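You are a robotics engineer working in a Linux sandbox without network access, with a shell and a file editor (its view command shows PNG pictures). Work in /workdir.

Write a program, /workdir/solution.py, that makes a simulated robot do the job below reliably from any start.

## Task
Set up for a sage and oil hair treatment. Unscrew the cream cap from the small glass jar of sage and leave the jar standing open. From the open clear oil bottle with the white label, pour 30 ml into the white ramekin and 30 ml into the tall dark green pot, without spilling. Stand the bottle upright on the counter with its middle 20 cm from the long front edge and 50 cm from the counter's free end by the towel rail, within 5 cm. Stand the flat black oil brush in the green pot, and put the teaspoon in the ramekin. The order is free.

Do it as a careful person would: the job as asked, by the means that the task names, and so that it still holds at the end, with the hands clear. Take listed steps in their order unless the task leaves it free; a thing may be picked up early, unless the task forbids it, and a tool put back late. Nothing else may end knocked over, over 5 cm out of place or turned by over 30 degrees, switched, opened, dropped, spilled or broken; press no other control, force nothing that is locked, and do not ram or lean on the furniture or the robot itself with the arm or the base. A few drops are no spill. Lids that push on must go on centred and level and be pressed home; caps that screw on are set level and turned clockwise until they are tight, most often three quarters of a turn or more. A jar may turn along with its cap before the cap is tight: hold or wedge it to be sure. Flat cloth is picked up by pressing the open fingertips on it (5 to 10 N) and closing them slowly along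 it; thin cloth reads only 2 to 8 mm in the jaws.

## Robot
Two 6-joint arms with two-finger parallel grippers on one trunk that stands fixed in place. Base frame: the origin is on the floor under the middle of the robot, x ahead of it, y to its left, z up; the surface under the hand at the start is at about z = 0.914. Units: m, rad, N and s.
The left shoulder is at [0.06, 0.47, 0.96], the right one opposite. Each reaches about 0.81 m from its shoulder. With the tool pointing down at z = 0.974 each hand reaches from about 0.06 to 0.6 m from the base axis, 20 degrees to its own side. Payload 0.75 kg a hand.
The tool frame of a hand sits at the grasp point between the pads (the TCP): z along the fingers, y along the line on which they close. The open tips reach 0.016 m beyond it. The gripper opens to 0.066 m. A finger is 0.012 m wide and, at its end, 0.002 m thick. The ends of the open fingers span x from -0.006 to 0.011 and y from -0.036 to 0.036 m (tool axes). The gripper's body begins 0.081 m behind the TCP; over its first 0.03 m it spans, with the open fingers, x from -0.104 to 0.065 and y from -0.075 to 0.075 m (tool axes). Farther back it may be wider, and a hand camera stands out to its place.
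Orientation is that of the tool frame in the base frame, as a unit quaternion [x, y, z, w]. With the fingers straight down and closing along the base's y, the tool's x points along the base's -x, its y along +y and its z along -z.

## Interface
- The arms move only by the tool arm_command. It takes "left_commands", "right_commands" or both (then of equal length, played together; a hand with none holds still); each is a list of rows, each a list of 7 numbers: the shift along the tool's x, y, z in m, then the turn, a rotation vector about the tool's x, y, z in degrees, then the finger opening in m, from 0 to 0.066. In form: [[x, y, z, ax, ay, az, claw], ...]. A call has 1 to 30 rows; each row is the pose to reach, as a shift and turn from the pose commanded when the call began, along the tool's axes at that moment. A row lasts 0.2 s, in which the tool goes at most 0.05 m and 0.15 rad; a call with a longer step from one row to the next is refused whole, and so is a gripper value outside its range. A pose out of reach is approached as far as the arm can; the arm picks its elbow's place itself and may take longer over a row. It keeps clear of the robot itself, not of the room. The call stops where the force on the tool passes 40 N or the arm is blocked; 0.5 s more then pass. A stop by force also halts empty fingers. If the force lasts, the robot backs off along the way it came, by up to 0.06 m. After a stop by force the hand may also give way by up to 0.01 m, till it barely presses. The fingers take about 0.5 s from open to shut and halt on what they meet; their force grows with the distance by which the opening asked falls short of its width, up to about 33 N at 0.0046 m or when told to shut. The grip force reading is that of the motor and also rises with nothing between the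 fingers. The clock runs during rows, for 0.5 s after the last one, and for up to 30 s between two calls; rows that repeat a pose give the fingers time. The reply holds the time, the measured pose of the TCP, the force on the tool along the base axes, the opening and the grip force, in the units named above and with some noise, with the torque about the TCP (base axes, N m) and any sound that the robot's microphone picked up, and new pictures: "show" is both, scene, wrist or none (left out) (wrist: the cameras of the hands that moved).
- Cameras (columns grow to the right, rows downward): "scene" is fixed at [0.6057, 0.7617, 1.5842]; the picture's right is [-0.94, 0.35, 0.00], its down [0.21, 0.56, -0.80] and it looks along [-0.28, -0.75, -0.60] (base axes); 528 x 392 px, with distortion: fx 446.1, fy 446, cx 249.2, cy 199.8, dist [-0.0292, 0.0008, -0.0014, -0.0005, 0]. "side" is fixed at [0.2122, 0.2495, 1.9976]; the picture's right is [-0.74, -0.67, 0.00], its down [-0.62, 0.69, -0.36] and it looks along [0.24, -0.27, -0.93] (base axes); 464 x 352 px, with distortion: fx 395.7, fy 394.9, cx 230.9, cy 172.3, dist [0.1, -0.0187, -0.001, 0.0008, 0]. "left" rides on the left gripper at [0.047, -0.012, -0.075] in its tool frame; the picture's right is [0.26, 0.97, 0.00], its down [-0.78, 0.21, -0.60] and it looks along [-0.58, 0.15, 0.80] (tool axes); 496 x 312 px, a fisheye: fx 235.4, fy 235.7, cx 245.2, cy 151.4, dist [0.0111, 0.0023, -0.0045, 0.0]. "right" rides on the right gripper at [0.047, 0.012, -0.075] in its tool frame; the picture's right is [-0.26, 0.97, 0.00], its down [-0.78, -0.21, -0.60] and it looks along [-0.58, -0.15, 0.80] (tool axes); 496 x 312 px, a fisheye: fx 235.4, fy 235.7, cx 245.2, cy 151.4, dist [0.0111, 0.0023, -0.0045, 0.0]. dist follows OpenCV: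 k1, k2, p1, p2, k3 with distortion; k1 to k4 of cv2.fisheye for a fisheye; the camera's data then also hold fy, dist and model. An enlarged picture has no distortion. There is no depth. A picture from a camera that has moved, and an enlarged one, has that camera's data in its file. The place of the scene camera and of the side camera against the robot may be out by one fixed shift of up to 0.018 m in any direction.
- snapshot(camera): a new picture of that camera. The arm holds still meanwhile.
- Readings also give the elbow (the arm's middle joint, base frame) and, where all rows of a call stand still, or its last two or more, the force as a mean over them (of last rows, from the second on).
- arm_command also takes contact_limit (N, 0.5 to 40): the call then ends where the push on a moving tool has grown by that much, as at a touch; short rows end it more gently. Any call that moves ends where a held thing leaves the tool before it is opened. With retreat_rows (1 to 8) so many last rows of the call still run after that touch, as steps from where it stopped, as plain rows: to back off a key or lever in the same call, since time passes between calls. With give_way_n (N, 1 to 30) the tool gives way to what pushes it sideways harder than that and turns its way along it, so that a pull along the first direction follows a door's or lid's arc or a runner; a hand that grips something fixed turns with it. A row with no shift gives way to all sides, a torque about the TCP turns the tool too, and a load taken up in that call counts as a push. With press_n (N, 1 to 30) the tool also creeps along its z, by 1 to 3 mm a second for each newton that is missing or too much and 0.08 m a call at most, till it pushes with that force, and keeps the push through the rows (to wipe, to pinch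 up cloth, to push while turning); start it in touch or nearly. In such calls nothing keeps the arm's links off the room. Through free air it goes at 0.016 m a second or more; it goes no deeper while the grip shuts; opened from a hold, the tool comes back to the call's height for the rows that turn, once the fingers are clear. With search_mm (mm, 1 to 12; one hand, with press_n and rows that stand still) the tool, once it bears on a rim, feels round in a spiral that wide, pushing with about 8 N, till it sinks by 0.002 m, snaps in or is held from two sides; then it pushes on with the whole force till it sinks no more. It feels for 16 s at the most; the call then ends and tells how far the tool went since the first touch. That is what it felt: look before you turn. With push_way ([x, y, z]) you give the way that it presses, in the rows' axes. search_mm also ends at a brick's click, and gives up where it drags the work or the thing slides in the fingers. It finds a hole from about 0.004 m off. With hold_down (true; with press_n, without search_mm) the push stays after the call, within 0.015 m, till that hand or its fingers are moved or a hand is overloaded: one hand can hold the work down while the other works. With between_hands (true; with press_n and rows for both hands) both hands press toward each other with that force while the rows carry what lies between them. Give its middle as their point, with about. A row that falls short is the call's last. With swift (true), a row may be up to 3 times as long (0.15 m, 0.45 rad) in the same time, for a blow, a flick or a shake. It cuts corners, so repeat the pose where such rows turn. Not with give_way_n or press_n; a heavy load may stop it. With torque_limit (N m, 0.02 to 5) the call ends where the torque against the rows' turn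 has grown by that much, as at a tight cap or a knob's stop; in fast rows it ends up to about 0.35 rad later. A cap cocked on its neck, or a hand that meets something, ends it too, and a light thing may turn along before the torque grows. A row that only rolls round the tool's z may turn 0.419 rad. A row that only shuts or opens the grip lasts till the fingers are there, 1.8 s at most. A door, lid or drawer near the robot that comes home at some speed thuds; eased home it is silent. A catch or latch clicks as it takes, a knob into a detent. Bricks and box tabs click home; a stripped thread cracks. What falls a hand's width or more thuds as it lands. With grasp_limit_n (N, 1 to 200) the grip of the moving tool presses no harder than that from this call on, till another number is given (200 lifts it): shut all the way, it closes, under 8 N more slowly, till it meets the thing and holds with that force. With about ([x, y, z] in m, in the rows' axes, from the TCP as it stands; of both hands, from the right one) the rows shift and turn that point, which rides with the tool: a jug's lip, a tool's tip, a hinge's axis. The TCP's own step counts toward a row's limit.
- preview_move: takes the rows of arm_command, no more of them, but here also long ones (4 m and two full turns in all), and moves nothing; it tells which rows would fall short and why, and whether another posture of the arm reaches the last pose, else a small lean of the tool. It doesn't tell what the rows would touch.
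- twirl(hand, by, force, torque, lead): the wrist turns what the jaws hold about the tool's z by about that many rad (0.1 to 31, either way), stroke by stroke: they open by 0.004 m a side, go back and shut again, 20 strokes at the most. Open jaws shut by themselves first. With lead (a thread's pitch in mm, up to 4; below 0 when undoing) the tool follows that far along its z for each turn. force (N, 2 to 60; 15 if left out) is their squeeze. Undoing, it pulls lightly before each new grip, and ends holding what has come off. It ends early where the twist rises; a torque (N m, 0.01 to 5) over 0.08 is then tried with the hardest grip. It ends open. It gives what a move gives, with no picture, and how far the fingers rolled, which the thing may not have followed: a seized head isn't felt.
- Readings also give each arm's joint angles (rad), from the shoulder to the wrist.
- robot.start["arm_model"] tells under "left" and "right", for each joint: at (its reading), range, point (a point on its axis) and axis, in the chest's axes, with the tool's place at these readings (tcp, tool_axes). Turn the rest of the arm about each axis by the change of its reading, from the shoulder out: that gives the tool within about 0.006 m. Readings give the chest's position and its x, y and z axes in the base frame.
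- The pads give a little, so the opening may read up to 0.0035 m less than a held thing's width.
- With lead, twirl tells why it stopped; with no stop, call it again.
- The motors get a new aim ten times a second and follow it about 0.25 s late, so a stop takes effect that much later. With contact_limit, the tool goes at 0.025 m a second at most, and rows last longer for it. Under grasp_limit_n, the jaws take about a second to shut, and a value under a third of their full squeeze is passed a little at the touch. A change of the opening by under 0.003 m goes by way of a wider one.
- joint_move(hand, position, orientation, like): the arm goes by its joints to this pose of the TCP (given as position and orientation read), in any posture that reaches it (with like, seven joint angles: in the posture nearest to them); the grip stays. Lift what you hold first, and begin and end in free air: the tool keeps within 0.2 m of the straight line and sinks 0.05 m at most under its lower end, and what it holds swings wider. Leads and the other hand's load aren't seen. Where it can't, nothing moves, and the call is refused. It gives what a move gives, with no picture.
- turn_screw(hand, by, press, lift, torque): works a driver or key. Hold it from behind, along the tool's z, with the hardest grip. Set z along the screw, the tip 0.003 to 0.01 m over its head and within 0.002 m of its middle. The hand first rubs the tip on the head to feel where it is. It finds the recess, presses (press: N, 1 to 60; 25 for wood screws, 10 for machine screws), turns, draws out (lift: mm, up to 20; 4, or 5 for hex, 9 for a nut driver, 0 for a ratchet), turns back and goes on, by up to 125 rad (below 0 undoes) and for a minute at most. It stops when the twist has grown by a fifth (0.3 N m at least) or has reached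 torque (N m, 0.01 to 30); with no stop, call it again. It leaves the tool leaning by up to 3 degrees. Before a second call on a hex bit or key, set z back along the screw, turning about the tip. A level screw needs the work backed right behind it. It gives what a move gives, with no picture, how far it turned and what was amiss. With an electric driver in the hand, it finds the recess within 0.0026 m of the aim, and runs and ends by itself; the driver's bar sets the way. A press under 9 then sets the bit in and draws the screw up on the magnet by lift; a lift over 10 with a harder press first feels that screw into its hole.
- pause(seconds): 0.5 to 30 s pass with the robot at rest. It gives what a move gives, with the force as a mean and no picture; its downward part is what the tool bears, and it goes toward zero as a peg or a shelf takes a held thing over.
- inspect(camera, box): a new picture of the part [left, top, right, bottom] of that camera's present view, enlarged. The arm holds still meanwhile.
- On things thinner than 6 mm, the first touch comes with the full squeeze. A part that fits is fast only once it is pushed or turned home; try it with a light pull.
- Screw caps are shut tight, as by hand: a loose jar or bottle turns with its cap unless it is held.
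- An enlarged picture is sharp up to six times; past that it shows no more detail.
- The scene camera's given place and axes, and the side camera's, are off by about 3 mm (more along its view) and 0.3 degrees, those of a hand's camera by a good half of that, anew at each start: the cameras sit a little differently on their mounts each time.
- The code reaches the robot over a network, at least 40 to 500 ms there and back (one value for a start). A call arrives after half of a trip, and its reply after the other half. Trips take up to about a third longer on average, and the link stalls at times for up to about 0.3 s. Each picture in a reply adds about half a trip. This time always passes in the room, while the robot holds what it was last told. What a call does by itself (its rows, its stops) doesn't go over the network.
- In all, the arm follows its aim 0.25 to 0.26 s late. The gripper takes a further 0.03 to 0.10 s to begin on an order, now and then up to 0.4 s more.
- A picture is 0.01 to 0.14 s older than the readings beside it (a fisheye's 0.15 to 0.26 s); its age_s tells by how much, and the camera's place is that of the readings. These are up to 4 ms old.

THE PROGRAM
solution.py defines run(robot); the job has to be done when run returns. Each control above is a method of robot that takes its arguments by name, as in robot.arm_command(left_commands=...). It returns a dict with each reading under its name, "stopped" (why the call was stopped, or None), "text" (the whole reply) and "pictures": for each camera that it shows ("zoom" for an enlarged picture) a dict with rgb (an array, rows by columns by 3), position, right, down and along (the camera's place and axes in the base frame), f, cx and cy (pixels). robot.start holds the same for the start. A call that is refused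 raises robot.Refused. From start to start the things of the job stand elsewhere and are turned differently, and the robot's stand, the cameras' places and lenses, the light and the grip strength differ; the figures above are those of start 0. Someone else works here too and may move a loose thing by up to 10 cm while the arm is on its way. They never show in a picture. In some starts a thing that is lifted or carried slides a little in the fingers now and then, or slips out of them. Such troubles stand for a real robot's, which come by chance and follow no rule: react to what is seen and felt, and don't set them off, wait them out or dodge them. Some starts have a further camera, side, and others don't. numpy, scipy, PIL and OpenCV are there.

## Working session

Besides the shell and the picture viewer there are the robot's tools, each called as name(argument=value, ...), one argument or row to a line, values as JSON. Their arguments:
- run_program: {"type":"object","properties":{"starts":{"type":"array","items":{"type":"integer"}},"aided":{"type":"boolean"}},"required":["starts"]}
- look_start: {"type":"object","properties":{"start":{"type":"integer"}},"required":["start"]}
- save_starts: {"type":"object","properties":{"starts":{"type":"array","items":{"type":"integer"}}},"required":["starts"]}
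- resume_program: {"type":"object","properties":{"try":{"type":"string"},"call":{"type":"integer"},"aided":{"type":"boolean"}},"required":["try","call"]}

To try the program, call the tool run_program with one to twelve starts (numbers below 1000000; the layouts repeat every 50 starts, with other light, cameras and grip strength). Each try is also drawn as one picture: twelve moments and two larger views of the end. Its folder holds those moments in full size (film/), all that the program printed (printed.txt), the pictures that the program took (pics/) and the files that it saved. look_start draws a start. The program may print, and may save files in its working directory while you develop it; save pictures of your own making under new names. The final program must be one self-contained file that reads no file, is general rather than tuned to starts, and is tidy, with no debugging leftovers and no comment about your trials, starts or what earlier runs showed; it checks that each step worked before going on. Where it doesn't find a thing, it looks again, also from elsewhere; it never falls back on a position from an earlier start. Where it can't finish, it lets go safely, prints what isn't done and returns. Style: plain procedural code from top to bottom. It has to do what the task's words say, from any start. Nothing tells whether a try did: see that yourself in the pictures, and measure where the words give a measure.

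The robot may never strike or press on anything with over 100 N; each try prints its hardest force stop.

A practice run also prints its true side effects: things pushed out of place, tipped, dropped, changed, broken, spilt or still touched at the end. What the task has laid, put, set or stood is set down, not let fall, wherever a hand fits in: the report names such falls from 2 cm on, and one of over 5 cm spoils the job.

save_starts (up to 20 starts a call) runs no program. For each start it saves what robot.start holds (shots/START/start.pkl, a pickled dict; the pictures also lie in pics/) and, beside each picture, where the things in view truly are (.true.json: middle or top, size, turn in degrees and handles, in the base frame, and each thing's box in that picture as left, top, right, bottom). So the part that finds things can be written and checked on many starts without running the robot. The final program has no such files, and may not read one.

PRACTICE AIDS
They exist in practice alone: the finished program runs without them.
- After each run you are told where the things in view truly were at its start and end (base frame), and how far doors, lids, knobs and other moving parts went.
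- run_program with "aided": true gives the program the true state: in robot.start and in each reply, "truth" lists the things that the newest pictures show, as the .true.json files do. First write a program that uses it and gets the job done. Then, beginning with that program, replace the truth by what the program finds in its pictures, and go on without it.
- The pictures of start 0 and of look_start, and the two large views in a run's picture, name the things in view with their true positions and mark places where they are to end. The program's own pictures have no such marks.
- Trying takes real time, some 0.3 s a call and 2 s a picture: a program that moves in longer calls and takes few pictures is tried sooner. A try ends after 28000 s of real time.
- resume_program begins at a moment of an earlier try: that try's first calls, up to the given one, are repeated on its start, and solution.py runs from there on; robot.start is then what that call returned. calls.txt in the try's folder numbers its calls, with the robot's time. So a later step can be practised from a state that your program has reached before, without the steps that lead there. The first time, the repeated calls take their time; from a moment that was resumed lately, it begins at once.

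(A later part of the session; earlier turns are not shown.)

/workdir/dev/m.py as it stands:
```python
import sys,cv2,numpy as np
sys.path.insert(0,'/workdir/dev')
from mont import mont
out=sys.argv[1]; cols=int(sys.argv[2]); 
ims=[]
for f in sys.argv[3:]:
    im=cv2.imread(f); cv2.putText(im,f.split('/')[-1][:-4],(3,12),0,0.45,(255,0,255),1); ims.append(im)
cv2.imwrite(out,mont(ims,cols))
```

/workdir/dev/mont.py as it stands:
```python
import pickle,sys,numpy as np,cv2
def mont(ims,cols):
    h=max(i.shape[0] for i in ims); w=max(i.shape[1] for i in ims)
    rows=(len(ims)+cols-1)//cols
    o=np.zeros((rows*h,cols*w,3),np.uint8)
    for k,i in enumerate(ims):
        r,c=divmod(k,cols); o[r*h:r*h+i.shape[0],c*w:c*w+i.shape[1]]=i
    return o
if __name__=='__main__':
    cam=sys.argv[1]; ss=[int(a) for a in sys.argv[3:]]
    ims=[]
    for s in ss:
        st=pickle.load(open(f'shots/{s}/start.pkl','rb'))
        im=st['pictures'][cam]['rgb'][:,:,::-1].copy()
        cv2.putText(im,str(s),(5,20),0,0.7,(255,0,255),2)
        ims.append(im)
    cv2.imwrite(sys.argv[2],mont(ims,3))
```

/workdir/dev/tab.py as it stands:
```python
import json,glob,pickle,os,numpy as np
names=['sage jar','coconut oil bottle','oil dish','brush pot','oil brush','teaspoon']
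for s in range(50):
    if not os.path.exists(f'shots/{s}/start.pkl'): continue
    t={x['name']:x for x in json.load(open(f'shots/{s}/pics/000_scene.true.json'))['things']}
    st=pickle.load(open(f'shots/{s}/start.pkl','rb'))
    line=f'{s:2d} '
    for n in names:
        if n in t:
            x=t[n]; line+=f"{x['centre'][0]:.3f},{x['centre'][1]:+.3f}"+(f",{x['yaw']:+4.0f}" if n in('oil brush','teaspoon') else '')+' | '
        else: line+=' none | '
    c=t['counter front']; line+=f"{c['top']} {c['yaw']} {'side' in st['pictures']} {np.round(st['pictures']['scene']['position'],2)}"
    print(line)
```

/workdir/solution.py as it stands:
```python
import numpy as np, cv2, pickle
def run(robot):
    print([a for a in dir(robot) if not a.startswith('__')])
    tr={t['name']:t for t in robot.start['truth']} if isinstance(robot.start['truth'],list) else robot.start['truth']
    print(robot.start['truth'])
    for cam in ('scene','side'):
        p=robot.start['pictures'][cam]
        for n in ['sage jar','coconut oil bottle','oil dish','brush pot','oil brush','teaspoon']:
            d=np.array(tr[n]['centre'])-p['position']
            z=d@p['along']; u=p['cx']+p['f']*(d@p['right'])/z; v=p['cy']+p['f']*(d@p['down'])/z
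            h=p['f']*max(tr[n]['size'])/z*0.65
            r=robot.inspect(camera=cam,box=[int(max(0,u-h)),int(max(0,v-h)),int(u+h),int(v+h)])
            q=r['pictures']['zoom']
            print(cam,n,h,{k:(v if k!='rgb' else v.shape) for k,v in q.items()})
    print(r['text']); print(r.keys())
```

```bash
cd /workdir; python3 - <<'E'
import json,glob,collections,pickle,numpy as np,os
S=collections.defaultdict(set)
for f in glob.glob('shots/*/pics/000_*.true.json'):
    for t in json.load(open(f))['things']:
        if 'size' not in t: print(f,t); continue
        S[t['name']].add(tuple(t['size'])+tuple(t.get('foot_top_z',())))
for k,v in S.items(): print(k,v)
for s in sorted(int(a) for a in os.listdir('shots')):
    if s<50 and s not in (0,1,2,3,4,5): continue
    st=pickle.load(open(f'shots/{s}/start.pkl','rb')); p=st['pictures']
    t={x['name']:x for x in json.load(open(f'shots/{s}/pics/000_scene.true.json'))['things']}
    print(s,list(p),np.round(p['scene']['position'],2),p['scene']['f'],t['sage jar']['centre'],t['counter front']['top'], np.round(p['side']['position'],2) if 'side' in p else None)
E
```

```text
shots/151/pics/000_side.true.json {'name': 'hair lock', 'centre': [0.71, -0.489, 1.208], 'corners': [[0.711, -0.49, 0.974], [0.711, -0.488, 0.984], [0.71, -0.488, 1.004], [0.709, -0.49, 1.024]], 'top_z': 1.443}
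shots/151/pics/000_side.true.json {'name': 'hair lock', 'centre': [0.71, -0.478, 1.212], 'corners': [[0.709, -0.48, 1.031], [0.713, -0.478, 0.981], [0.713, -0.478, 0.981], [0.709, -0.479, 1.011]], 'top_z': 1.443}
shots/151/pics/000_side.true.json {'name': 'hair lock', 'centre': [0.71, -0.467, 1.217], 'corners': [[0.71, -0.468, 1.032], [0.712, -0.465, 0.993], [0.712, -0.465, 0.993], [0.709, -0.468, 1.022]], 'top_z': 1.443}
shots/151/pics/000_side.true.json {'name': 'hair lock', 'centre': [0.71, -0.5, 1.213], 'corners': [[0.709, -0.501, 1.033], [0.712, -0.5, 0.983], [0.711, -0.499, 0.993], [0.709, -0.5, 1.013]], 'top_z': 1.443}
shots/151/pics/000_side.true.json {'name': 'hair lock', 'centre': [0.71, -0.457, 1.224], 'corners': [[0.71, -0.458, 1.035], [0.711, -0.457, 1.045], [0.709, -0.454, 1.006], [0.709, -0.454, 1.006]], 'top_z': 1.443}
shots/151/pics/000_side.true.json {'name': 'hair lock', 'centre': [0.71, -0.511, 1.213], 'corners': [[0.711, -0.512, 0.983], [0.711, -0.51, 0.993], [0.711, -0.51, 1.003], [0.709, -0.512, 1.033]], 'top_z': 1.443}
shots/151/pics/000_side.true.json {'name': 'hair lock', 'centre': [0.71, -0.522, 1.214], 'corners': [[0.71, -0.523, 0.985], [0.711, -0.521, 0.994], [0.711, -0.521, 1.004], [0.709, -0.523, 1.034]], 'top_z': 1.443}
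shots/151/pics/000_side.true.json {'name': 'hair lock', 'centre': [0.71, -0.533, 1.218], 'corners': [[0.709, -0.533, 1.043], [0.711, -0.532, 1.004], [0.711, -0.532, 1.004], [0.709, -0.533, 1.043]], 'top_z': 1.443}
shots/151/pics/000_scene.true.json {'name': 'hair lock', 'centre': [0.71, -0.489, 1.208], 'corners': [[0.711, -0.49, 0.974], [0.711, -0.488, 0.984], [0.71, -0.488, 1.004], [0.709, -0.49, 1.024]], 'top_z': 1.443}
shots/151/pics/000_scene.true.json {'name': 'hair lock', 'centre': [0.71, -0.478, 1.212], 'corners': [[0.709, -0.48, 1.031], [0.713, -0.478, 0.981], [0.713, -0.478, 0.981], [0.709, -0.479, 1.011]], 'top_z': 1.443}
shots/151/pics/000_scene.true.json {'name': 'hair lock', 'centre': [0.71, -0.467, 1.217], 'corners': [[0.71, -0.468, 1.032], [0.712, -0.465, 0.993], [0.712, -0.465, 0.993], [0.709, -0.468, 1.022]], 'top_z': 1.443}
shots/151/pics/000_scene.true.json {'name': 'hair lock', 'centre': [0.71, -0.5, 1.213], 'corners': [[0.709, -0.501, 1.033], [0.712, -0.5, 0.983], [0.711, -0.499, 0.993], [0.709, -0.5, 1.013]], 'top_z': 1.443}
shots/151/pics/000_scene.true.json {'name': 'hair lock', 'centre': [0.71, -0.457, 1.224], 'corners': [[0.71, -0.458, 1.035], [0.711, -0.457, 1.045], [0.709, -0.454, 1.006], [0.709, -0.454, 1.006]], 'top_z': 1.443}
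shots/151/pics/000_scene.true.json {'name': 'hair lock', 'centre': [0.71, -0.511, 1.213], 'corners': [[0.711, -0.512, 0.983], [0.711, -0.51, 0.993], [0.711, -0.51, 1.003], [0.709, -0.512, 1.033]], 'top_z': 1.443}
shots/151/pics/000_scene.true.json {'name': 'hair lock', 'centre': [0.71, -0.522, 1.214], 'corners': [[0.71, -0.523, 0.985], [0.711, -0.521, 0.994], [0.711, -0.521, 1.004], [0.709, -0.523, 1.034]], 'top_z': 1.443}
shots/151/pics/000_scene.true.json {'name': 'hair lock', 'centre': [0.71, -0.533, 1.218], 'corners': [[0.709, -0.533, 1.043], [0.711, -0.532, 1.004], [0.711, -0.532, 1.004], [0.709, -0.533, 1.043]], 'top_z': 1.443}
shots/151/pics/000_right.true.json {'name': 'hair lock', 'centre': [0.71, -0.489, 1.208], 'corners': [[0.711, -0.49, 0.974], [0.711, -0.488, 0.984], [0.71, -0.488, 1.004], [0.709, -0.49, 1.024]], 'top_z': 1.443, 'box': [275, 243, 313, 366]}
shots/151/pics/000_right.true.json {'name': 'hair lock', 'centre': [0.71, -0.478, 1.212], 'corners': [[0.709, -0.48, 1.031], [0.713, -0.478, 0.981], [0.713, -0.478, 0.981], [0.709, -0.479, 1.011]], 'top_z': 1.443, 'box': [280, 245, 321, 366]}
shots/151/pics/000_right.true.json {'name': 'hair lock', 'centre': [0.71, -0.467, 1.217], 'corners': [[0.71, -0.468, 1.032], [0.712, -0.465, 0.993], [0.712, -0.465, 0.993], [0.709, -0.468, 1.022]], 'top_z': 1.443, 'box': [284, 249, 330, 365]}
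shots/151/pics/000_right.true.json {'name': 'hair lock', 'centre': [0.71, -0.5, 1.213], 'corners': [[0.709, -0.501, 1.033], [0.712, -0.5, 0.983], [0.711, -0.499, 0.993], [0.709, -0.5, 1.013]], 'top_z': 1.443, 'box': [272, 248, 308, 367]}
shots/151/pics/000_right.true.json {'name': 'hair lock', 'centre': [0.71, -0.457, 1.224], 'corners': [[0.71, -0.458, 1.035], [0.711, -0.457, 1.045], [0.709, -0.454, 1.006], [0.709, -0.454, 1.006]], 'top_z': 1.443, 'box': [290, 251, 340, 365]}
shots/151/pics/000_right.true.json {'name': 'hair lock', 'centre': [0.71, -0.511, 1.213], 'corners': [[0.711, -0.512, 0.983], [0.711, -0.51, 0.993], [0.711, -0.51, 1.003], [0.709, -0.512, 1.033]], 'top_z': 1.443, 'box': [269, 248, 299, 367]}
shots/151/pics/000_right.true.json {'name': 'hair lock', 'centre': [0.71, -0.522, 1.214], 'corners': [[0.71, -0.523, 0.985], [0.711, -0.521, 0.994], [0.711, -0.521, 1.004], [0.709, -0.523, 1.034]], 'top_z': 1.443, 'box': [264, 250, 292, 367]}
shots/151/pics/000_right.true.json {'name': 'hair lock', 'centre': [0.71, -0.533, 1.218], 'corners': [[0.709, -0.533, 1.043], [0.711, -0.532, 1.004], [0.711, -0.532, 1.004], [0.709, -0.533, 1.043]], 'top_z': 1.443, 'box': [261, 254, 282, 367]}
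shots/151/pics/000_left.true.json {'name': 'hair lock', 'centre': [0.71, -0.489, 1.208], 'corners': [[0.711, -0.49, 0.974], [0.711, -0.488, 0.984], [0.71, -0.488, 1.004], [0.709, -0.49, 1.024]], 'top_z': 1.443}
shots/151/pics/000_left.true.json {'name': 'hair lock', 'centre': [0.71, -0.478, 1.212], 'corners': [[0.709, -0.48, 1.031], [0.713, -0.478, 0.981], [0.713, -0.478, 0.981], [0.709, -0.479, 1.011]], 'top_z': 1.443}
shots/151/pics/000_left.true.json {'name': 'hair lock', 'centre': [0.71, -0.467, 1.217], 'corners': [[0.71, -0.468, 1.032], [0.712, -0.465, 0.993], [0.712, -0.465, 0.993], [0.709, -0.468, 1.022]], 'top_z': 1.443}
shots/151/pics/000_left.true.json {'name': 'hair lock', 'centre': [0.71, -0.5, 1.213], 'corners': [[0.709, -0.501, 1.033], [0.712, -0.5, 0.983], [0.711, -0.499, 0.993], [0.709, -0.5, 1.013]], 'top_z': 1.443}
shots/151/pics/000_left.true.json {'name': 'hair lock', 'centre': [0.71, -0.457, 1.224], 'corners': [[0.71, -0.458, 1.035], [0.711, -0.457, 1.045], [0.709, -0.454, 1.006], [0.709, -0.454, 1.006]], 'top_z': 1.443}
shots/151/pics/000_left.true.json {'name': 'hair lock', 'centre': [0.71, -0.511, 1.213], 'corners': [[0.711, -0.512, 0.983], [0.711, -0.51, 0.993], [0.711, -0.51, 1.003], [0.709, -0.512, 1.033]], 'top_z': 1.443}
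shots/151/pics/000_left.true.json {'name': 'hair lock', 'centre': [0.71, -0.522, 1.214], 'corners': [[0.71, -0.523, 0.985], [0.711, -0.521, 0.994], [0.711, -0.521, 1.004], [0.709, -0.523, 1.034]], 'top_z': 1.443}
shots/151/pics/000_left.true.json {'name': 'hair lock', 'centre': [0.71, -0.533, 1.218], 'corners': [[0.709, -0.533, 1.043], [0.711, -0.532, 1.004], [0.711, -0.532, 1.004], [0.709, -0.533, 1.043]], 'top_z': 1.443}
shots/2/pics/000_side.true.json {'name': 'pink clip lever', 'centre': [0.62, -0.35, 0.929], 'handles': [[0.57, -0.357, 0.939]], 'moves': 'turns', 'axis': [0.14, -0.99, 0.0], 'pivot': [0.593, -0.354, 0.927], 'now': -0.0, 'shut_open': [0.0, 34.0], 'box': [341, 124, 350, 151]}
shots/2/pics/000_side.true.json {'name': 'elastic hair tie', 'centre': [0.634, -0.441, 0.916], 'corners': [[0.641, -0.465, 0.916], [0.657, -0.433, 0.916], [0.626, -0.417, 0.916], [0.613, -0.45, 0.916]], 'top_z': 0.92, 'box': [364, 132, 381, 146]}
shots/2/pics/000_side.true.json {'name': 'hair lock', 'centre': [0.71, -0.507, 1.224], 'corners': [[0.71, -0.508, 1.035], [0.711, -0.507, 1.045], [0.709, -0.504, 1.006], [0.709, -0.504, 1.006]], 'top_z': 1.443, 'box': [405, 31, 476, 109]}
shots/2/pics/000_side.true.json {'name': 'hair lock', 'centre': [0.71, -0.517, 1.217], 'corners': [[0.71, -0.518, 1.032], [0.712, -0.515, 0.993], [0.712, -0.515, 0.993], [0.709, -0.518, 1.022]], 'top_z': 1.443, 'box': [407, 41, 476, 110]}
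shots/2/pics/000_side.true.json {'name': 'hair lock', 'centre': [0.71, -0.528, 1.212], 'corners': [[0.709, -0.53, 1.031], [0.713, -0.528, 0.981], [0.713, -0.528, 0.981], [0.709, -0.529, 1.011]], 'top_z': 1.443, 'box': [408, 45, 476, 113]}
shots/2/pics/000_side.true.json {'name': 'hair lock', 'centre': [0.71, -0.539, 1.208], 'corners': [[0.711, -0.54, 0.974], [0.711, -0.538, 0.984], [0.71, -0.538, 1.004], [0.709, -0.54, 1.024]], 'top_z': 1.443, 'box': [412, 48, 476, 114]}
shots/2/pics/000_side.true.json {'name': 'hair lock', 'centre': [0.71, -0.55, 1.213], 'corners': [[0.709, -0.551, 1.033], [0.712, -0.55, 0.983], [0.711, -0.549, 0.993], [0.709, -0.55, 1.013]], 'top_z': 1.443, 'box': [416, 54, 476, 113]}
shots/2/pics/000_scene.true.json {'name': 'pink clip lever', 'centre': [0.62, -0.35, 0.929], 'handles': [[0.57, -0.357, 0.939]], 'moves': 'turns', 'axis': [0.14, -0.99, 0.0], 'pivot': [0.593, -0.354, 0.927], 'now': -0.0, 'shut_open': [0.0, 34.0], 'box': [111, 150, 147, 166]}
shots/2/pics/000_scene.true.json {'name': 'elastic hair tie', 'centre': [0.634, -0.441, 0.916], 'corners': [[0.641, -0.465, 0.916], [0.657, -0.433, 0.916], [0.626, -0.417, 0.916], [0.613, -0.45, 0.916]], 'top_z': 0.92, 'box': [115, 138, 132, 150]}
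shots/2/pics/000_scene.true.json {'name': 'hair lock', 'centre': [0.71, -0.507, 1.224], 'corners': [[0.71, -0.508, 1.035], [0.711, -0.507, 1.045], [0.709, -0.504, 1.006], [0.709, -0.504, 1.006]], 'top_z': 1.443, 'box': [61, -10, 94, 112]}
shots/2/pics/000_scene.true.json {'name': 'hair lock', 'centre': [0.71, -0.517, 1.217], 'corners': [[0.71, -0.518, 1.032], [0.712, -0.515, 0.993], [0.712, -0.515, 0.993], [0.709, -0.518, 1.022]], 'top_z': 1.443, 'box': [62, -7, 95, 112]}
shots/2/pics/000_scene.true.json {'name': 'hair lock', 'centre': [0.71, -0.528, 1.212], 'corners': [[0.709, -0.53, 1.031], [0.713, -0.528, 0.981], [0.713, -0.528, 0.981], [0.709, -0.529, 1.011]], 'top_z': 1.443, 'box': [62, -9, 95, 115]}
shots/2/pics/000_scene.true.json {'name': 'hair lock', 'centre': [0.71, -0.539, 1.208], 'corners': [[0.711, -0.54, 0.974], [0.711, -0.538, 0.984], [0.71, -0.538, 1.004], [0.709, -0.54, 1.024]], 'top_z': 1.443, 'box': [68, -7, 96, 114]}
shots/2/pics/000_scene.true.json {'name': 'hair lock', 'centre': [0.71, -0.55, 1.213], 'corners': [[0.709, -0.551, 1.033], [0.712, -0.55, 0.983], [0.711, -0.549, 0.993], [0.709, -0.55, 1.013]], 'top_z': 1.443, 'box': [67, -10, 95, 102]}
shots/2/pics/000_right.true.json {'name': 'pink clip lever', 'centre': [0.62, -0.35, 0.929], 'handles': [[0.57, -0.357, 0.939]], 'moves': 'turns', 'axis': [0.14, -0.99, 0.0], 'pivot': [0.593, -0.354, 0.927], 'now': -0.0, 'shut_open': [0.0, 34.0], 'box': [338, 179, 351, 210]}
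shots/2/pics/000_right.true.json {'name': 'elastic hair tie', 'centre': [0.634, -0.441, 0.916], 'corners': [[0.641, -0.465, 0.916], [0.657, -0.433, 0.916], [0.626, -0.417, 0.916], [0.613, -0.45, 0.916]], 'top_z': 0.92, 'box': [289, 197, 314, 215]}
shots/2/pics/000_right.true.json {'name': 'hair lock', 'centre': [0.71, -0.507, 1.224], 'corners': [[0.71, -0.508, 1.035], [0.711, -0.507, 1.045], [0.709, -0.504, 1.006], [0.709, -0.504, 1.006]], 'top_z': 1.443, 'box': [274, 265, 302, 348]}
shots/2/pics/000_right.true.json {'name': 'hair lock', 'centre': [0.71, -0.517, 1.217], 'corners': [[0.71, -0.518, 1.032], [0.712, -0.515, 0.993], [0.712, -0.515, 0.993], [0.709, -0.518, 1.022]], 'top_z': 1.443, 'box': [269, 262, 295, 349]}
shots/2/pics/000_right.true.json {'name': 'hair lock', 'centre': [0.71, -0.528, 1.212], 'corners': [[0.709, -0.53, 1.031], [0.713, -0.528, 0.981], [0.713, -0.528, 0.981], [0.709, -0.529, 1.011]], 'top_z': 1.443, 'box': [264, 257, 289, 349]}
shots/2/pics/000_right.true.json {'name': 'hair lock', 'centre': [0.71, -0.539, 1.208], 'corners': [[0.711, -0.54, 0.974], [0.711, -0.538, 0.984], [0.71, -0.538, 1.004], [0.709, -0.54, 1.024]], 'top_z': 1.443, 'box': [259, 256, 280, 350]}
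shots/2/pics/000_right.true.json {'name': 'hair lock', 'centre': [0.71, -0.55, 1.213], 'corners': [[0.709, -0.551, 1.033], [0.712, -0.55, 0.983], [0.711, -0.549, 0.993], [0.709, -0.55, 1.013]], 'top_z': 1.443, 'box': [254, 260, 270, 350]}
shots/2/pics/000_left.true.json {'name': 'pink clip lever', 'centre': [0.62, -0.35, 0.929], 'handles': [[0.57, -0.357, 0.939]], 'moves': 'turns', 'axis': [0.14, -0.99, 0.0], 'pivot': [0.593, -0.354, 0.927], 'now': -0.0, 'shut_open': [0.0, 34.0]}
shots/2/pics/000_left.true.json {'name': 'elastic hair tie', 'centre': [0.634, -0.441, 0.916], 'corners': [[0.641, -0.465, 0.916], [0.657, -0.433, 0.916], [0.626, -0.417, 0.916], [0.613, -0.45, 0.916]], 'top_z': 0.92}
shots/2/pics/000_left.true.json {'name': 'hair lock', 'centre': [0.71, -0.507, 1.224], 'corners': [[0.71, -0.508, 1.035], [0.711, -0.507, 1.045], [0.709, -0.504, 1.006], [0.709, -0.504, 1.006]], 'top_z': 1.443}
shots/2/pics/000_left.true.json {'name': 'hair lock', 'centre': [0.71, -0.517, 1.217], 'corners': [[0.71, -0.518, 1.032], [0.712, -0.515, 0.993], [0.712, -0.515, 0.993], [0.709, -0.518, 1.022]], 'top_z': 1.443}
shots/2/pics/000_left.true.json {'name': 'hair lock', 'centre': [0.71, -0.528, 1.212], 'corners': [[0.709, -0.53, 1.031], [0.713, -0.528, 0.981], [0.713, -0.528, 0.981], [0.709, -0.529, 1.011]], 'top_z': 1.443}
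shots/2/pics/000_left.true.json {'name': 'hair lock', 'centre': [0.71, -0.539, 1.208], 'corners': [[0.711, -0.54, 0.974], [0.711, -0.538, 0.984], [0.71, -0.538, 1.004], [0.709, -0.54, 1.024]], 'top_z': 1.443}
shots/2/pics/000_left.true.json {'name': 'hair lock', 'centre': [0.71, -0.55, 1.213], 'corners': [[0.709, -0.551, 1.033], [0.712, -0.55, 0.983], [0.711, -0.549, 0.993], [0.709, -0.55, 1.013]], 'top_z': 1.443}
shots/30/pics/000_side.true.json {'name': 'hair lock', 'centre': [0.71, -0.461, 1.213], 'corners': [[0.711, -0.462, 0.983], [0.711, -0.46, 0.993], [0.711, -0.46, 1.003], [0.709, -0.462, 1.033]], 'top_z': 1.443}
shots/30/pics/000_side.true.json {'name': 'hair lock', 'centre': [0.71, -0.472, 1.214], 'corners': [[0.71, -0.473, 0.985], [0.711, -0.471, 0.994], [0.711, -0.471, 1.004], [0.709, -0.473, 1.034]], 'top_z': 1.443}
shots/30/pics/000_side.true.json {'name': 'hair lock', 'centre': [0.71, -0.45, 1.213], 'corners': [[0.709, -0.451, 1.033], [0.712, -0.45, 0.983], [0.711, -0.449, 0.993], [0.709, -0.45, 1.013]], 'top_z': 1.443}
shots/30/pics/000_side.true.json {'name': 'hair lock', 'centre': [0.71, -0.439, 1.208], 'corners': [[0.711, -0.44, 0.974], [0.711, -0.438, 0.984], [0.71, -0.438, 1.004], [0.709, -0.44, 1.024]], 'top_z': 1.443}
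shots/30/pics/000_side.true.json {'name': 'hair lock', 'centre': [0.71, -0.483, 1.218], 'corners': [[0.709, -0.483, 1.043], [0.711, -0.482, 1.004], [0.711, -0.482, 1.004], [0.709, -0.483, 1.043]], 'top_z': 1.443}
shots/30/pics/000_side.true.json {'name': 'hair lock', 'centre': [0.71, -0.428, 1.212], 'corners': [[0.709, -0.43, 1.031], [0.713, -0.428, 0.981], [0.713, -0.428, 0.981], [0.709, -0.429, 1.011]], 'top_z': 1.443}
shots/30/pics/000_side.true.json {'name': 'hair lock', 'centre': [0.71, -0.493, 1.222], 'corners': [[0.709, -0.494, 1.041], [0.711, -0.492, 1.011], [0.711, -0.492, 1.001], [0.709, -0.494, 1.051]], 'top_z': 1.443}
< truncated lines 68-293 >
...n {'name': 'hair lock', 'centre': [0.71, -0.457, 1.224], 'corners': [[0.71, -0.458, 1.035], [0.711, -0.457, 1.045], [0.709, -0.454, 1.006], [0.709, -0.454, 1.006]], 'top_z': 1.443}
shots/1/pics/000_scene.true.json {'name': 'hair lock', 'centre': [0.71, -0.511, 1.213], 'corners': [[0.711, -0.512, 0.983], [0.711, -0.51, 0.993], [0.711, -0.51, 1.003], [0.709, -0.512, 1.033]], 'top_z': 1.443}
shots/1/pics/000_scene.true.json {'name': 'hair lock', 'centre': [0.71, -0.522, 1.214], 'corners': [[0.71, -0.523, 0.985], [0.711, -0.521, 0.994], [0.711, -0.521, 1.004], [0.709, -0.523, 1.034]], 'top_z': 1.443}
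shots/1/pics/000_scene.true.json {'name': 'hair lock', 'centre': [0.71, -0.533, 1.218], 'corners': [[0.709, -0.533, 1.043], [0.711, -0.532, 1.004], [0.711, -0.532, 1.004], [0.709, -0.533, 1.043]], 'top_z': 1.443}
shots/1/pics/000_right.true.json {'name': 'hair lock', 'centre': [0.71, -0.489, 1.208], 'corners': [[0.711, -0.49, 0.974], [0.711, -0.488, 0.984], [0.71, -0.488, 1.004], [0.709, -0.49, 1.024]], 'top_z': 1.443, 'box': [276, 243, 312, 358]}
shots/1/pics/000_right.true.json {'name': 'hair lock', 'centre': [0.71, -0.478, 1.212], 'corners': [[0.709, -0.48, 1.031], [0.713, -0.478, 0.981], [0.713, -0.478, 0.981], [0.709, -0.479, 1.011]], 'top_z': 1.443, 'box': [280, 246, 319, 357]}
shots/1/pics/000_right.true.json {'name': 'hair lock', 'centre': [0.71, -0.467, 1.217], 'corners': [[0.71, -0.468, 1.032], [0.712, -0.465, 0.993], [0.712, -0.465, 0.993], [0.709, -0.468, 1.022]], 'top_z': 1.443, 'box': [286, 248, 326, 357]}
shots/1/pics/000_right.true.json {'name': 'hair lock', 'centre': [0.71, -0.5, 1.213], 'corners': [[0.709, -0.501, 1.033], [0.712, -0.5, 0.983], [0.711, -0.499, 0.993], [0.709, -0.5, 1.013]], 'top_z': 1.443, 'box': [273, 248, 304, 358]}
shots/1/pics/000_right.true.json {'name': 'hair lock', 'centre': [0.71, -0.457, 1.224], 'corners': [[0.71, -0.458, 1.035], [0.711, -0.457, 1.045], [0.709, -0.454, 1.006], [0.709, -0.454, 1.006]], 'top_z': 1.443, 'box': [290, 252, 335, 357]}
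shots/1/pics/000_right.true.json {'name': 'hair lock', 'centre': [0.71, -0.511, 1.213], 'corners': [[0.711, -0.512, 0.983], [0.711, -0.51, 0.993], [0.711, -0.51, 1.003], [0.709, -0.512, 1.033]], 'top_z': 1.443, 'box': [269, 248, 297, 359]}
shots/1/pics/000_right.true.json {'name': 'hair lock', 'centre': [0.71, -0.522, 1.214], 'corners': [[0.71, -0.523, 0.985], [0.711, -0.521, 0.994], [0.711, -0.521, 1.004], [0.709, -0.523, 1.034]], 'top_z': 1.443, 'box': [265, 250, 288, 359]}
shots/1/pics/000_right.true.json {'name': 'hair lock', 'centre': [0.71, -0.533, 1.218], 'corners': [[0.709, -0.533, 1.043], [0.711, -0.532, 1.004], [0.711, -0.532, 1.004], [0.709, -0.533, 1.043]], 'top_z': 1.443, 'box': [261, 255, 281, 359]}
shots/1/pics/000_left.true.json {'name': 'hair lock', 'centre': [0.71, -0.489, 1.208], 'corners': [[0.711, -0.49, 0.974], [0.711, -0.488, 0.984], [0.71, -0.488, 1.004], [0.709, -0.49, 1.024]], 'top_z': 1.443}
shots/1/pics/000_left.true.json {'name': 'hair lock', 'centre': [0.71, -0.478, 1.212], 'corners': [[0.709, -0.48, 1.031], [0.713, -0.478, 0.981], [0.713, -0.478, 0.981], [0.709, -0.479, 1.011]], 'top_z': 1.443}
shots/1/pics/000_left.true.json {'name': 'hair lock', 'centre': [0.71, -0.467, 1.217], 'corners': [[0.71, -0.468, 1.032], [0.712, -0.465, 0.993], [0.712, -0.465, 0.993], [0.709, -0.468, 1.022]], 'top_z': 1.443}
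shots/1/pics/000_left.true.json {'name': 'hair lock', 'centre': [0.71, -0.5, 1.213], 'corners': [[0.709, -0.501, 1.033], [0.712, -0.5, 0.983], [0.711, -0.499, 0.993], [0.709, -0.5, 1.013]], 'top_z': 1.443}
shots/1/pics/000_left.true.json {'name': 'hair lock', 'centre': [0.71, -0.457, 1.224], 'corners': [[0.71, -0.458, 1.035], [0.711, -0.457, 1.045], [0.709, -0.454, 1.006], [0.709, -0.454, 1.006]], 'top_z': 1.443}
shots/1/pics/000_left.true.json {'name': 'hair lock', 'centre': [0.71, -0.511, 1.213], 'corners': [[0.711, -0.512, 0.983], [0.711, -0.51, 0.993], [0.711, -0.51, 1.003], [0.709, -0.512, 1.033]], 'top_z': 1.443}
shots/1/pics/000_left.true.json {'name': 'hair lock', 'centre': [0.71, -0.522, 1.214], 'corners': [[0.71, -0.523, 0.985], [0.711, -0.521, 0.994], [0.711, -0.521, 1.004], [0.709, -0.523, 1.034]], 'top_z': 1.443}
shots/1/pics/000_left.true.json {'name': 'hair lock', 'centre': [0.71, -0.533, 1.218], 'corners': [[0.709, -0.533, 1.043], [0.711, -0.532, 1.004], [0.711, -0.532, 1.004], [0.709, -0.533, 1.043]], 'top_z': 1.443}
shots/28/pics/000_side.true.json {'name': 'pink clip lever', 'centre': [0.62, -0.35, 0.929], 'handles': [[0.57, -0.357, 0.939]], 'moves': 'turns', 'axis': [0.14, -0.99, 0.0], 'pivot': [0.593, -0.354, 0.927], 'now': -0.0, 'shut_open': [0.0, 34.0], 'box': [294, 56, 313, 89]}
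shots/28/pics/000_side.true.json {'name': 'elastic hair tie', 'centre': [0.634, -0.441, 0.916], 'corners': [[0.641, -0.465, 0.916], [0.657, -0.433, 0.916], [0.626, -0.417, 0.916], [0.613, -0.45, 0.916]], 'top_z': 0.92, 'box': [324, 58, 343, 75]}
shots/28/pics/000_side.true.json {'name': 'hair lock', 'centre': [0.71, -0.517, 1.217], 'corners': [[0.71, -0.518, 1.032], [0.712, -0.515, 0.993], [0.712, -0.515, 0.993], [0.709, -0.518, 1.022]], 'top_z': 1.443, 'box': [362, -12, 384, 22]}
shots/28/pics/000_side.true.json {'name': 'hair lock', 'centre': [0.71, -0.507, 1.224], 'corners': [[0.71, -0.508, 1.035], [0.711, -0.507, 1.045], [0.709, -0.504, 1.006], [0.709, -0.504, 1.006]], 'top_z': 1.443, 'box': [361, -12, 380, 19]}
shots/28/pics/000_side.true.json {'name': 'hair lock', 'centre': [0.71, -0.528, 1.212], 'corners': [[0.709, -0.53, 1.031], [0.713, -0.528, 0.981], [0.713, -0.528, 0.981], [0.709, -0.529, 1.011]], 'top_z': 1.443, 'box': [366, -12, 387, 24]}
shots/28/pics/000_side.true.json {'name': 'hair lock', 'centre': [0.71, -0.539, 1.208], 'corners': [[0.711, -0.54, 0.974], [0.711, -0.538, 0.984], [0.71, -0.538, 1.004], [0.709, -0.54, 1.024]], 'top_z': 1.443, 'box': [370, -12, 392, 25]}
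shots/28/pics/000_side.true.json {'name': 'hair lock', 'centre': [0.71, -0.55, 1.213], 'corners': [[0.709, -0.551, 1.033], [0.712, -0.55, 0.983], [0.711, -0.549, 0.993], [0.709, -0.55, 1.013]], 'top_z': 1.443, 'box': [374, -12, 396, 23]}
shots/28/pics/000_scene.true.json {'name': 'pink clip lever', 'centre': [0.62, -0.35, 0.929], 'handles': [[0.57, -0.357, 0.939]], 'moves': 'turns', 'axis': [0.14, -0.99, 0.0], 'pivot': [0.593, -0.354, 0.927], 'now': -0.0, 'shut_open': [0.0, 34.0], 'box': [367, 255, 374, 262]}
shots/28/pics/000_scene.true.json {'name': 'elastic hair tie', 'centre': [0.634, -0.441, 0.916], 'corners': [[0.641, -0.465, 0.916], [0.657, -0.433, 0.916], [0.626, -0.417, 0.916], [0.613, -0.45, 0.916]], 'top_z': 0.92, 'box': [394, 262, 410, 272]}
shots/28/pics/000_scene.true.json {'name': 'hair lock', 'centre': [0.71, -0.517, 1.217], 'corners': [[0.71, -0.518, 1.032], [0.712, -0.515, 0.993], [0.712, -0.515, 0.993], [0.709, -0.518, 1.022]], 'top_z': 1.443, 'box': [438, 119, 472, 246]}
shots/28/pics/000_scene.true.json {'name': 'hair lock', 'centre': [0.71, -0.507, 1.224], 'corners': [[0.71, -0.508, 1.035], [0.711, -0.507, 1.045], [0.709, -0.504, 1.006], [0.709, -0.504, 1.006]], 'top_z': 1.443, 'box': [435, 118, 467, 243]}
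shots/28/pics/000_scene.true.json {'name': 'hair lock', 'centre': [0.71, -0.528, 1.212], 'corners': [[0.709, -0.53, 1.031], [0.713, -0.528, 0.981], [0.713, -0.528, 0.981], [0.709, -0.529, 1.011]], 'top_z': 1.443, 'box': [441, 120, 475, 251]}
shots/28/pics/000_scene.true.json {'name': 'hair lock', 'centre': [0.71, -0.539, 1.208], 'corners': [[0.711, -0.54, 0.974], [0.711, -0.538, 0.984], [0.71, -0.538, 1.004], [0.709, -0.54, 1.024]], 'top_z': 1.443, 'box': [444, 121, 478, 255]}
shots/28/pics/000_scene.true.json {'name': 'hair lock', 'centre': [0.71, -0.55, 1.213], 'corners': [[0.709, -0.551, 1.033], [0.712, -0.55, 0.983], [0.711, -0.549, 0.993], [0.709, -0.55, 1.013]], 'top_z': 1.443, 'box': [448, 121, 482, 254]}
shots/28/pics/000_right.true.json {'name': 'pink clip lever', 'centre': [0.62, -0.35, 0.929], 'handles': [[0.57, -0.357, 0.939]], 'moves': 'turns', 'axis': [0.14, -0.99, 0.0], 'pivot': [0.593, -0.354, 0.927], 'now': -0.0, 'shut_open': [0.0, 34.0], 'box': [359, 184, 368, 202]}
shots/28/pics/000_right.true.json {'name': 'elastic hair tie', 'centre': [0.634, -0.441, 0.916], 'corners': [[0.641, -0.465, 0.916], [0.657, -0.433, 0.916], [0.626, -0.417, 0.916], [0.613, -0.45, 0.916]], 'top_z': 0.92, 'box': [306, 187, 332, 204]}
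shots/28/pics/000_right.true.json {'name': 'hair lock', 'centre': [0.71, -0.517, 1.217], 'corners': [[0.71, -0.518, 1.032], [0.712, -0.515, 0.993], [0.712, -0.515, 0.993], [0.709, -0.518, 1.022]], 'top_z': 1.443, 'box': [279, 249, 300, 341]}
shots/28/pics/000_right.true.json {'name': 'hair lock', 'centre': [0.71, -0.507, 1.224], 'corners': [[0.71, -0.508, 1.035], [0.711, -0.507, 1.045], [0.709, -0.504, 1.006], [0.709, -0.504, 1.006]], 'top_z': 1.443, 'box': [284, 253, 308, 341]}
shots/28/pics/000_right.true.json {'name': 'hair lock', 'centre': [0.71, -0.528, 1.212], 'corners': [[0.709, -0.53, 1.031], [0.713, -0.528, 0.981], [0.713, -0.528, 0.981], [0.709, -0.529, 1.011]], 'top_z': 1.443, 'box': [274, 245, 295, 342]}
shots/28/pics/000_right.true.json {'name': 'hair lock', 'centre': [0.71, -0.539, 1.208], 'corners': [[0.711, -0.54, 0.974], [0.711, -0.538, 0.984], [0.71, -0.538, 1.004], [0.709, -0.54, 1.024]], 'top_z': 1.443, 'box': [270, 242, 286, 342]}
shots/28/pics/000_right.true.json {'name': 'hair lock', 'centre': [0.71, -0.55, 1.213], 'corners': [[0.709, -0.551, 1.033], [0.712, -0.55, 0.983], [0.711, -0.549, 0.993], [0.709, -0.55, 1.013]], 'top_z': 1.443, 'box': [264, 247, 279, 343]}
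shots/28/pics/000_left.true.json {'name': 'pink clip lever', 'centre': [0.62, -0.35, 0.929], 'handles': [[0.57, -0.357, 0.939]], 'moves': 'turns', 'axis': [0.14, -0.99, 0.0], 'pivot': [0.593, -0.354, 0.927], 'now': -0.0, 'shut_open': [0.0, 34.0]}
shots/28/pics/000_left.true.json {'name': 'elastic hair tie', 'centre': [0.634, -0.441, 0.916], 'corners': [[0.641, -0.465, 0.916], [0.657, -0.433, 0.916], [0.626, -0.417, 0.916], [0.613, -0.45, 0.916]], 'top_z': 0.92}
shots/28/pics/000_left.true.json {'name': 'hair lock', 'centre': [0.71, -0.517, 1.217], 'corners': [[0.71, -0.518, 1.032], [0.712, -0.515, 0.993], [0.712, -0.515, 0.993], [0.709, -0.518, 1.022]], 'top_z': 1.443}
shots/28/pics/000_left.true.json {'name': 'hair lock', 'centre': [0.71, -0.507, 1.224], 'corners': [[0.71, -0.508, 1.035], [0.711, -0.507, 1.045], [0.709, -0.504, 1.006], [0.709, -0.504, 1.006]], 'top_z': 1.443}
shots/28/pics/000_left.true.json {'name': 'hair lock', 'centre': [0.71, -0.528, 1.212], 'corners': [[0.709, -0.53, 1.031], [0.713, -0.528, 0.981], [0.713, -0.528, 0.981], [0.709, -0.529, 1.011]], 'top_z': 1.443}
shots/28/pics/000_left.true.json {'name': 'hair lock', 'centre': [0.71, -0.539, 1.208], 'corners': [[0.711, -0.54, 0.974], [0.711, -0.538, 0.984], [0.71, -0.538, 1.004], [0.709, -0.54, 1.024]], 'top_z': 1.443}
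shots/28/pics/000_left.true.json {'name': 'hair lock', 'centre': [0.71, -0.55, 1.213], 'corners': [[0.709, -0.551, 1.033], [0.712, -0.55, 0.983], [0.711, -0.549, 0.993], [0.709, -0.55, 1.013]], 'top_z': 1.443}
sage jar {(0.041, 0.041, 0.094, 0.914, 1.008)}
coconut oil bottle {(0.048, 0.048, 0.14, 0.914, 1.054)}
oil dish {(0.09, 0.088, 0.046, 0.914, 0.96)}
brush pot {(0.066, 0.064, 0.1, 0.914, 1.014)}
counter front {(0.25, 1.4)}
oil brush {(0.2, 0.036, 0.008, 0.914, 0.922)}
teaspoon {(0.14, 0.029, 0.014, 0.914, 0.928)}
spice jar lid {(0.046, 0.046, 0.016, 0.997, 1.013)}
sectioning clip {(0.11, 0.018, 0.016, 0.914, 0.93)}
0 ['scene', 'right', 'left', 'side'] [0.61 0.76 1.58] 446.1 [0.553, -0.291, 0.961] [0.435, -0.45, 0.914] [0.21 0.25 2.  ]
1 ['scene', 'right', 'left', 'side'] [0.75 0.44 1.79] 445.8 [0.423, -0.34, 0.961] [0.385, -0.45, 0.914] [ 0.42 -0.26  2.  ]
2 ['scene', 'right', 'left', 'side'] [0.53 0.95 1.94] 531.5 [0.409, -0.297, 0.961] [0.385, -0.5, 0.914] [ 0.05 -0.05  2.  ]
3 ['scene', 'right', 'left', 'side'] [0.15 0.57 1.8 ] 493.1 [0.559, -0.31, 0.961] [0.485, -0.45, 0.914] [ 0.68 -0.1   2.02]
4 ['scene', 'right', 'left', 'side'] [0.36 0.59 1.82] 427.5 [0.377, -0.299, 0.961] [0.385, -0.4, 0.914] [ 0.44 -0.06  2.03]
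5 ['scene', 'right', 'left', 'side'] [0.34 0.76 1.67] 476.1 [0.494, -0.121, 0.961] [0.535, -0.35, 0.914] [ 0.63 -0.05  2.06]
50 ['scene', 'right', 'left', 'side'] [0.67 0.96 1.91] 531.5 [0.553, -0.291, 0.961] [0.435, -0.45, 0.914] [0.34 0.24 2.02]
53 ['scene', 'right', 'left', 'side'] [ 0.9  -1.02  1.74] 531.5 [0.559, -0.31, 0.961] [0.485, -0.45, 0.914] [0.44 0.34 1.99]
64 ['scene', 'right', 'left', 'side'] [ 0.81 -1.05  1.77] 531.5 [0.594, -0.267, 0.961] [0.485, -0.45, 0.914] [0.08 0.   1.99]
65 ['scene', 'right', 'left', 'side'] [0.34 0.96 1.98] 531.5 [0.512, -0.35, 0.961] [0.385, -0.5, 0.914] [ 0.62 -0.16  1.97]
66 ['scene', 'right', 'left', 'side'] [0.31 0.57 1.85] 453.7 [0.531, -0.333, 0.961] [0.435, -0.45, 0.914] [ 0.28 -0.17  2.03]
67 ['scene', 'right', 'left', 'side'] [0.54 0.61 1.8 ] 432.5 [0.474, -0.303, 0.961] [0.485, -0.45, 0.914] [ 0.59 -0.13  2.02]
68 ['scene', 'right', 'left', 'side'] [-0.15  0.59  1.59] 529.8 [0.473, -0.34, 0.961] [0.435, -0.45, 0.914] [ 0.37 -0.08  2.05]
103 ['scene', 'right', 'left', 'side'] [0.22 0.81 2.09] 531.5 [0.559, -0.31, 0.961] [0.485, -0.45, 0.914] [ 0.57 -0.06  2.05]
151 ['scene', 'right', 'left', 'side'] [-0.09 -0.36  1.87] 508.3 [0.423, -0.34, 0.961] [0.385, -0.45, 0.914] [ 0.59 -0.05  1.99]
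202 ['scene', 'right', 'left', 'side'] [0.57 0.65 1.73] 428.5 [0.409, -0.297, 0.961] [0.385, -0.5, 0.914] [0.04 0.35 2.27]
304 ['scene', 'right', 'left', 'side'] [0.87 0.54 1.58] 499.2 [0.377, -0.299, 0.961] [0.385, -0.4, 0.914] [ 0.29 -0.22  2.02]
555 ['scene', 'right', 'left', 'side'] [1.02 0.84 1.95] 522.7 [0.494, -0.121, 0.961] [0.535, -0.35, 0.914] [ 0.63 -0.01  2.06]
1006 ['scene', 'right', 'left', 'side'] [0.9  0.53 1.6 ] 453.3 [0.454, -0.375, 0.961] [0.435, -0.5, 0.914] [-0.    0.13  1.97]
2007 ['scene', 'right', 'left', 'side'] [0.68 0.65 1.7 ] 444.2 [0.412, -0.176, 0.961] [0.435, -0.4, 0.914] [0.43 0.01 2.05]
5008 ['scene', 'right', 'left', 'side'] [0.52 0.76 1.63] 489.4 [0.447, -0.344, 0.961] [0.485, -0.5, 0.914] [ 0.37 -0.1   2.05]
10009 ['scene', 'right', 'left', 'side'] [-0.06  0.5   1.76] 490.0 [0.529, -0.369, 0.961] [0.435, -0.45, 0.914] [ 0.45 -0.05  2.04]
77710 ['scene', 'right', 'left', 'side'] [0.84 0.63 1.65] 496.9 [0.569, -0.24, 0.961] [0.435, -0.45, 0.914] [ 0.34 -0.17  2.04]
123411 ['scene', 'right', 'left', 'side'] [0.9  0.65 1.67] 440.4 [0.504, -0.2, 0.961] [0.535, -0.45, 0.914] [ 0.65 -0.08  2.06]
500012 ['scene', 'right', 'left', 'side'] [0.03 0.58 1.75] 406.0 [0.422, -0.349, 0.961] [0.435, -0.45, 0.914] [ 0.54 -0.06  2.04]
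999913 ['scene', 'right', 'left', 'side'] [-0.24  0.53  1.57] 515.2 [0.389, -0.13, 0.961] [0.435, -0.4, 0.914] [ 0.45 -0.27  2.  ]
```

```bash
cd /workdir
cat > dev/base.py <<'E'
import numpy as np, cv2, pickle, time
from scipy.spatial.transform import Rotation as Rot
Z0=0.914
def rv(v): return Rot.from_rotvec(v).as_matrix()
def lg(R): return Rot.from_matrix(R).as_rotvec()
def Rx(a): return rv([a,0,0])
def Ry(a): return rv([0,a,0])
def Rz(a): return rv([0,0,a])
def pose(R,p):
    T=np.eye(4); T[:3,:3]=R; T[:3,3]=p; return T
def inv(T): return pose(T[:3,:3].T,-T[:3,:3].T@T[:3,3])
TOOL0=np.array([[0,0,1.],[0,1,0],[-1,0,0]])
def ori(yaw,pitch,roll=0): return Rz(np.radians(yaw))@Ry(np.radians(pitch))@Rx(np.radians(roll))@TOOL0
SH={'left':np.array([.06,.47,.96]),'right':np.array([.06,-.47,.96])}
def rad(h,p): return np.degrees(np.arctan2(p[1]-SH[h][1],p[0]-SH[h][0]))
def qof(h,r):
    q=np.array(r[h+'_joint angles'])[[0,1,3,4,5,6]]
    return q*np.array([-1,1,1,-1,1,-1]) if h=='left' else q
def fk(h,q):
    A=Rz(q[0])@Ry(q[1]); e=SH[h]+A@[.0596,0,.3]; B=A@Ry(q[2]-np.pi/2); w=e+B@[.3,0,0]
    R=B@Rx(q[3])@Ry(q[4])@Rx(q[5])@TOOL0
    return pose(R,w+.1997*R[:,2])
def read(h,r): return pose(Rot.from_quat(r[h+'_orientation']).as_matrix(),r[h+'_position'])
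class Arms:
    def __init__(s,robot):
        s.robot=robot; s.r=robot.start; s.log=[]
        s.cmd={h:read(h,s.r) for h in SH}; s.claw={h:.066 for h in SH}
    def note(s,kind,r,**kw):
        if 'left_position' in r: s.r=r
        s.log.append(dict(kind=kind,r={k:v for k,v in r.items() if k!='pictures'},pics=r.get('pictures'),cmd={h:s.cmd[h].copy() for h in SH},**kw)); return r
    def rows(s,h,Ts,claw=None,**kw):
        if claw is not None: s.claw[h]=claw
        while Ts:
            part,Ts=Ts[:30],Ts[30:]
            rows=[]
            for T in part:
                D=inv(s.cmd[h])@T
                rows.append([*map(float,D[:3,3]),*map(float,np.degrees(lg(D[:3,:3]))),s.claw[h]])
            r=s.robot.arm_command(**{h+'_commands':rows},**kw)
            s.cmd[h]=part[-1].copy()
            if r['stopped']:
                print('STOP',r['stopped']); s.cmd[h]=read(h,r); s.note('move',r,h=h); break
            s.note('move',r,h=h)
        return r
    def line(s,h,T,step=.03,turn=.12,hold=0,**kw):
        A=s.cmd[h]; w=lg(T[:3,:3]@A[:3,:3].T); d=T[:3,3]-A[:3,3]
        n=max(1,int(np.ceil(max(np.linalg.norm(d)/step,np.linalg.norm(w)/turn))))
        Ts=[pose(rv(w*k/n)@A[:3,:3],A[:3,3]+d*k/n) for k in range(1,n+1)]+[T]*hold
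        return s.rows(h,Ts,**kw)
    def err(s,h,T=None):
        T=s.cmd[h] if T is None else T; M=read(h,s.r)
        return np.round((M[:3,3]-T[:3,3])*1000,1),np.round(np.degrees(lg(M[:3,:3]@T[:3,:3].T)),2)
    def snap(s,c): return s.note('snap',s.robot.snapshot(camera=c),cam=c)['pictures'][c]
    def zoom(s,c,box): return s.note('zoom',s.robot.inspect(camera=c,box=[int(b) for b in box]),cam=c)['pictures']['zoom']
    def save(s): pickle.dump(dict(start=s.robot.start,log=s.log),open('log.pkl','wb'))
def project(p,X):
    d=np.asarray(X)-p['position']; x=d@p['right']; y=d@p['down']; z=d@p['along']
    k=p.get('dist')
    if p.get('model')=='fisheye':
        r=np.hypot(x,y)+1e-12; t=np.arctan2(r,z); t2=t*t
        s=t*(1+t2*(k[0]+t2*(k[1]+t2*(k[2]+t2*k[3]))))/r; x=x*s; y=y*s
    else:
        x=x/z; y=y/z
        if k is not None:
            r2=x*x+y*y; g=1+r2*(k[0]+r2*(k[1]+r2*k[4]))
            x,y=x*g+2*k[2]*x*y+k[3]*(r2+2*x*x),y*g+k[2]*(r2+2*y*y)+2*k[3]*x*y
    return np.stack([p['cx']+p['f']*x,p['cy']+p.get('fy',p['f'])*y],-1)
def boxof(p,X,m=2):
    uv=project(p,X); h,w=p['rgb'].shape[:2]
    a=np.maximum(uv.min(0)-m,0); b=np.minimum(uv.max(0)+m,[w,h]); return [*a,*b]
E
cat > dev/e1.py <<'E'
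def run(robot):
    t0=time.time()
    A=Arms(robot)
    tr={t['name']:t for t in robot.start['truth']}
    for cam in ('side','scene'):
        p=robot.start['pictures'][cam]
        for x in (.4,.62):
            for y in (-.4,-.1,.2):
                b=boxof(p,[[x+a,y+c,Z0] for a in(-.12,.12) for c in (-.16,.16)])
                if b[2]-b[0]>10 and b[3]-b[1]>10: A.zoom(cam,b)
    print('t',time.time()-t0)
    for h,sg in (('right',-1),('left',1)):
        for (x,y,z,pitch,dy,roll) in [(.35,.35,1.15,90,0,0),(.4,.2,1.15,90,0,0),(.4,.2,1.15,90,40,0),(.4,.2,1.15,90,-40,0),(.4,.2,1.15,90,-90,0),(.4,.2,1.15,90,0,0),(.4,.05,1.15,90,0,0),(.45,.0,1.15,70,0,0),(.5,.2,1.15,70,0,0),(.5,.2,1.15,50,0,0),(.5,.2,1.15,50,0,60),(.5,.2,1.15,50,0,-60),(.5,.2,1.15,50,0,0),(.4,.3,1.15,110,0,0),(.3,.2,1.1,90,0,0),(.3,.35,1.15,90,0,0)]:
            p=[x,sg*y,z]; T=pose(ori(rad(h,p)+dy*sg,pitch,roll),p)
            r=A.line(h,T,hold=1,show='wrist')
            print(h,x,y,pitch,dy,roll,*A.err(h),r[h+'_contact_force'],np.round((fk(h,qof(h,r))[:3,3]-read(h,r)[:3,3])*1000,1),r['clock'])
        A.line(h,pose(ori(0,90),[.3,sg*.47,1.16]))
    print(r['text'])
    print('t',time.time()-t0)
    A.save()
E
cat dev/base.py dev/e1.py > solution.py
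```

```text
(no output)
```

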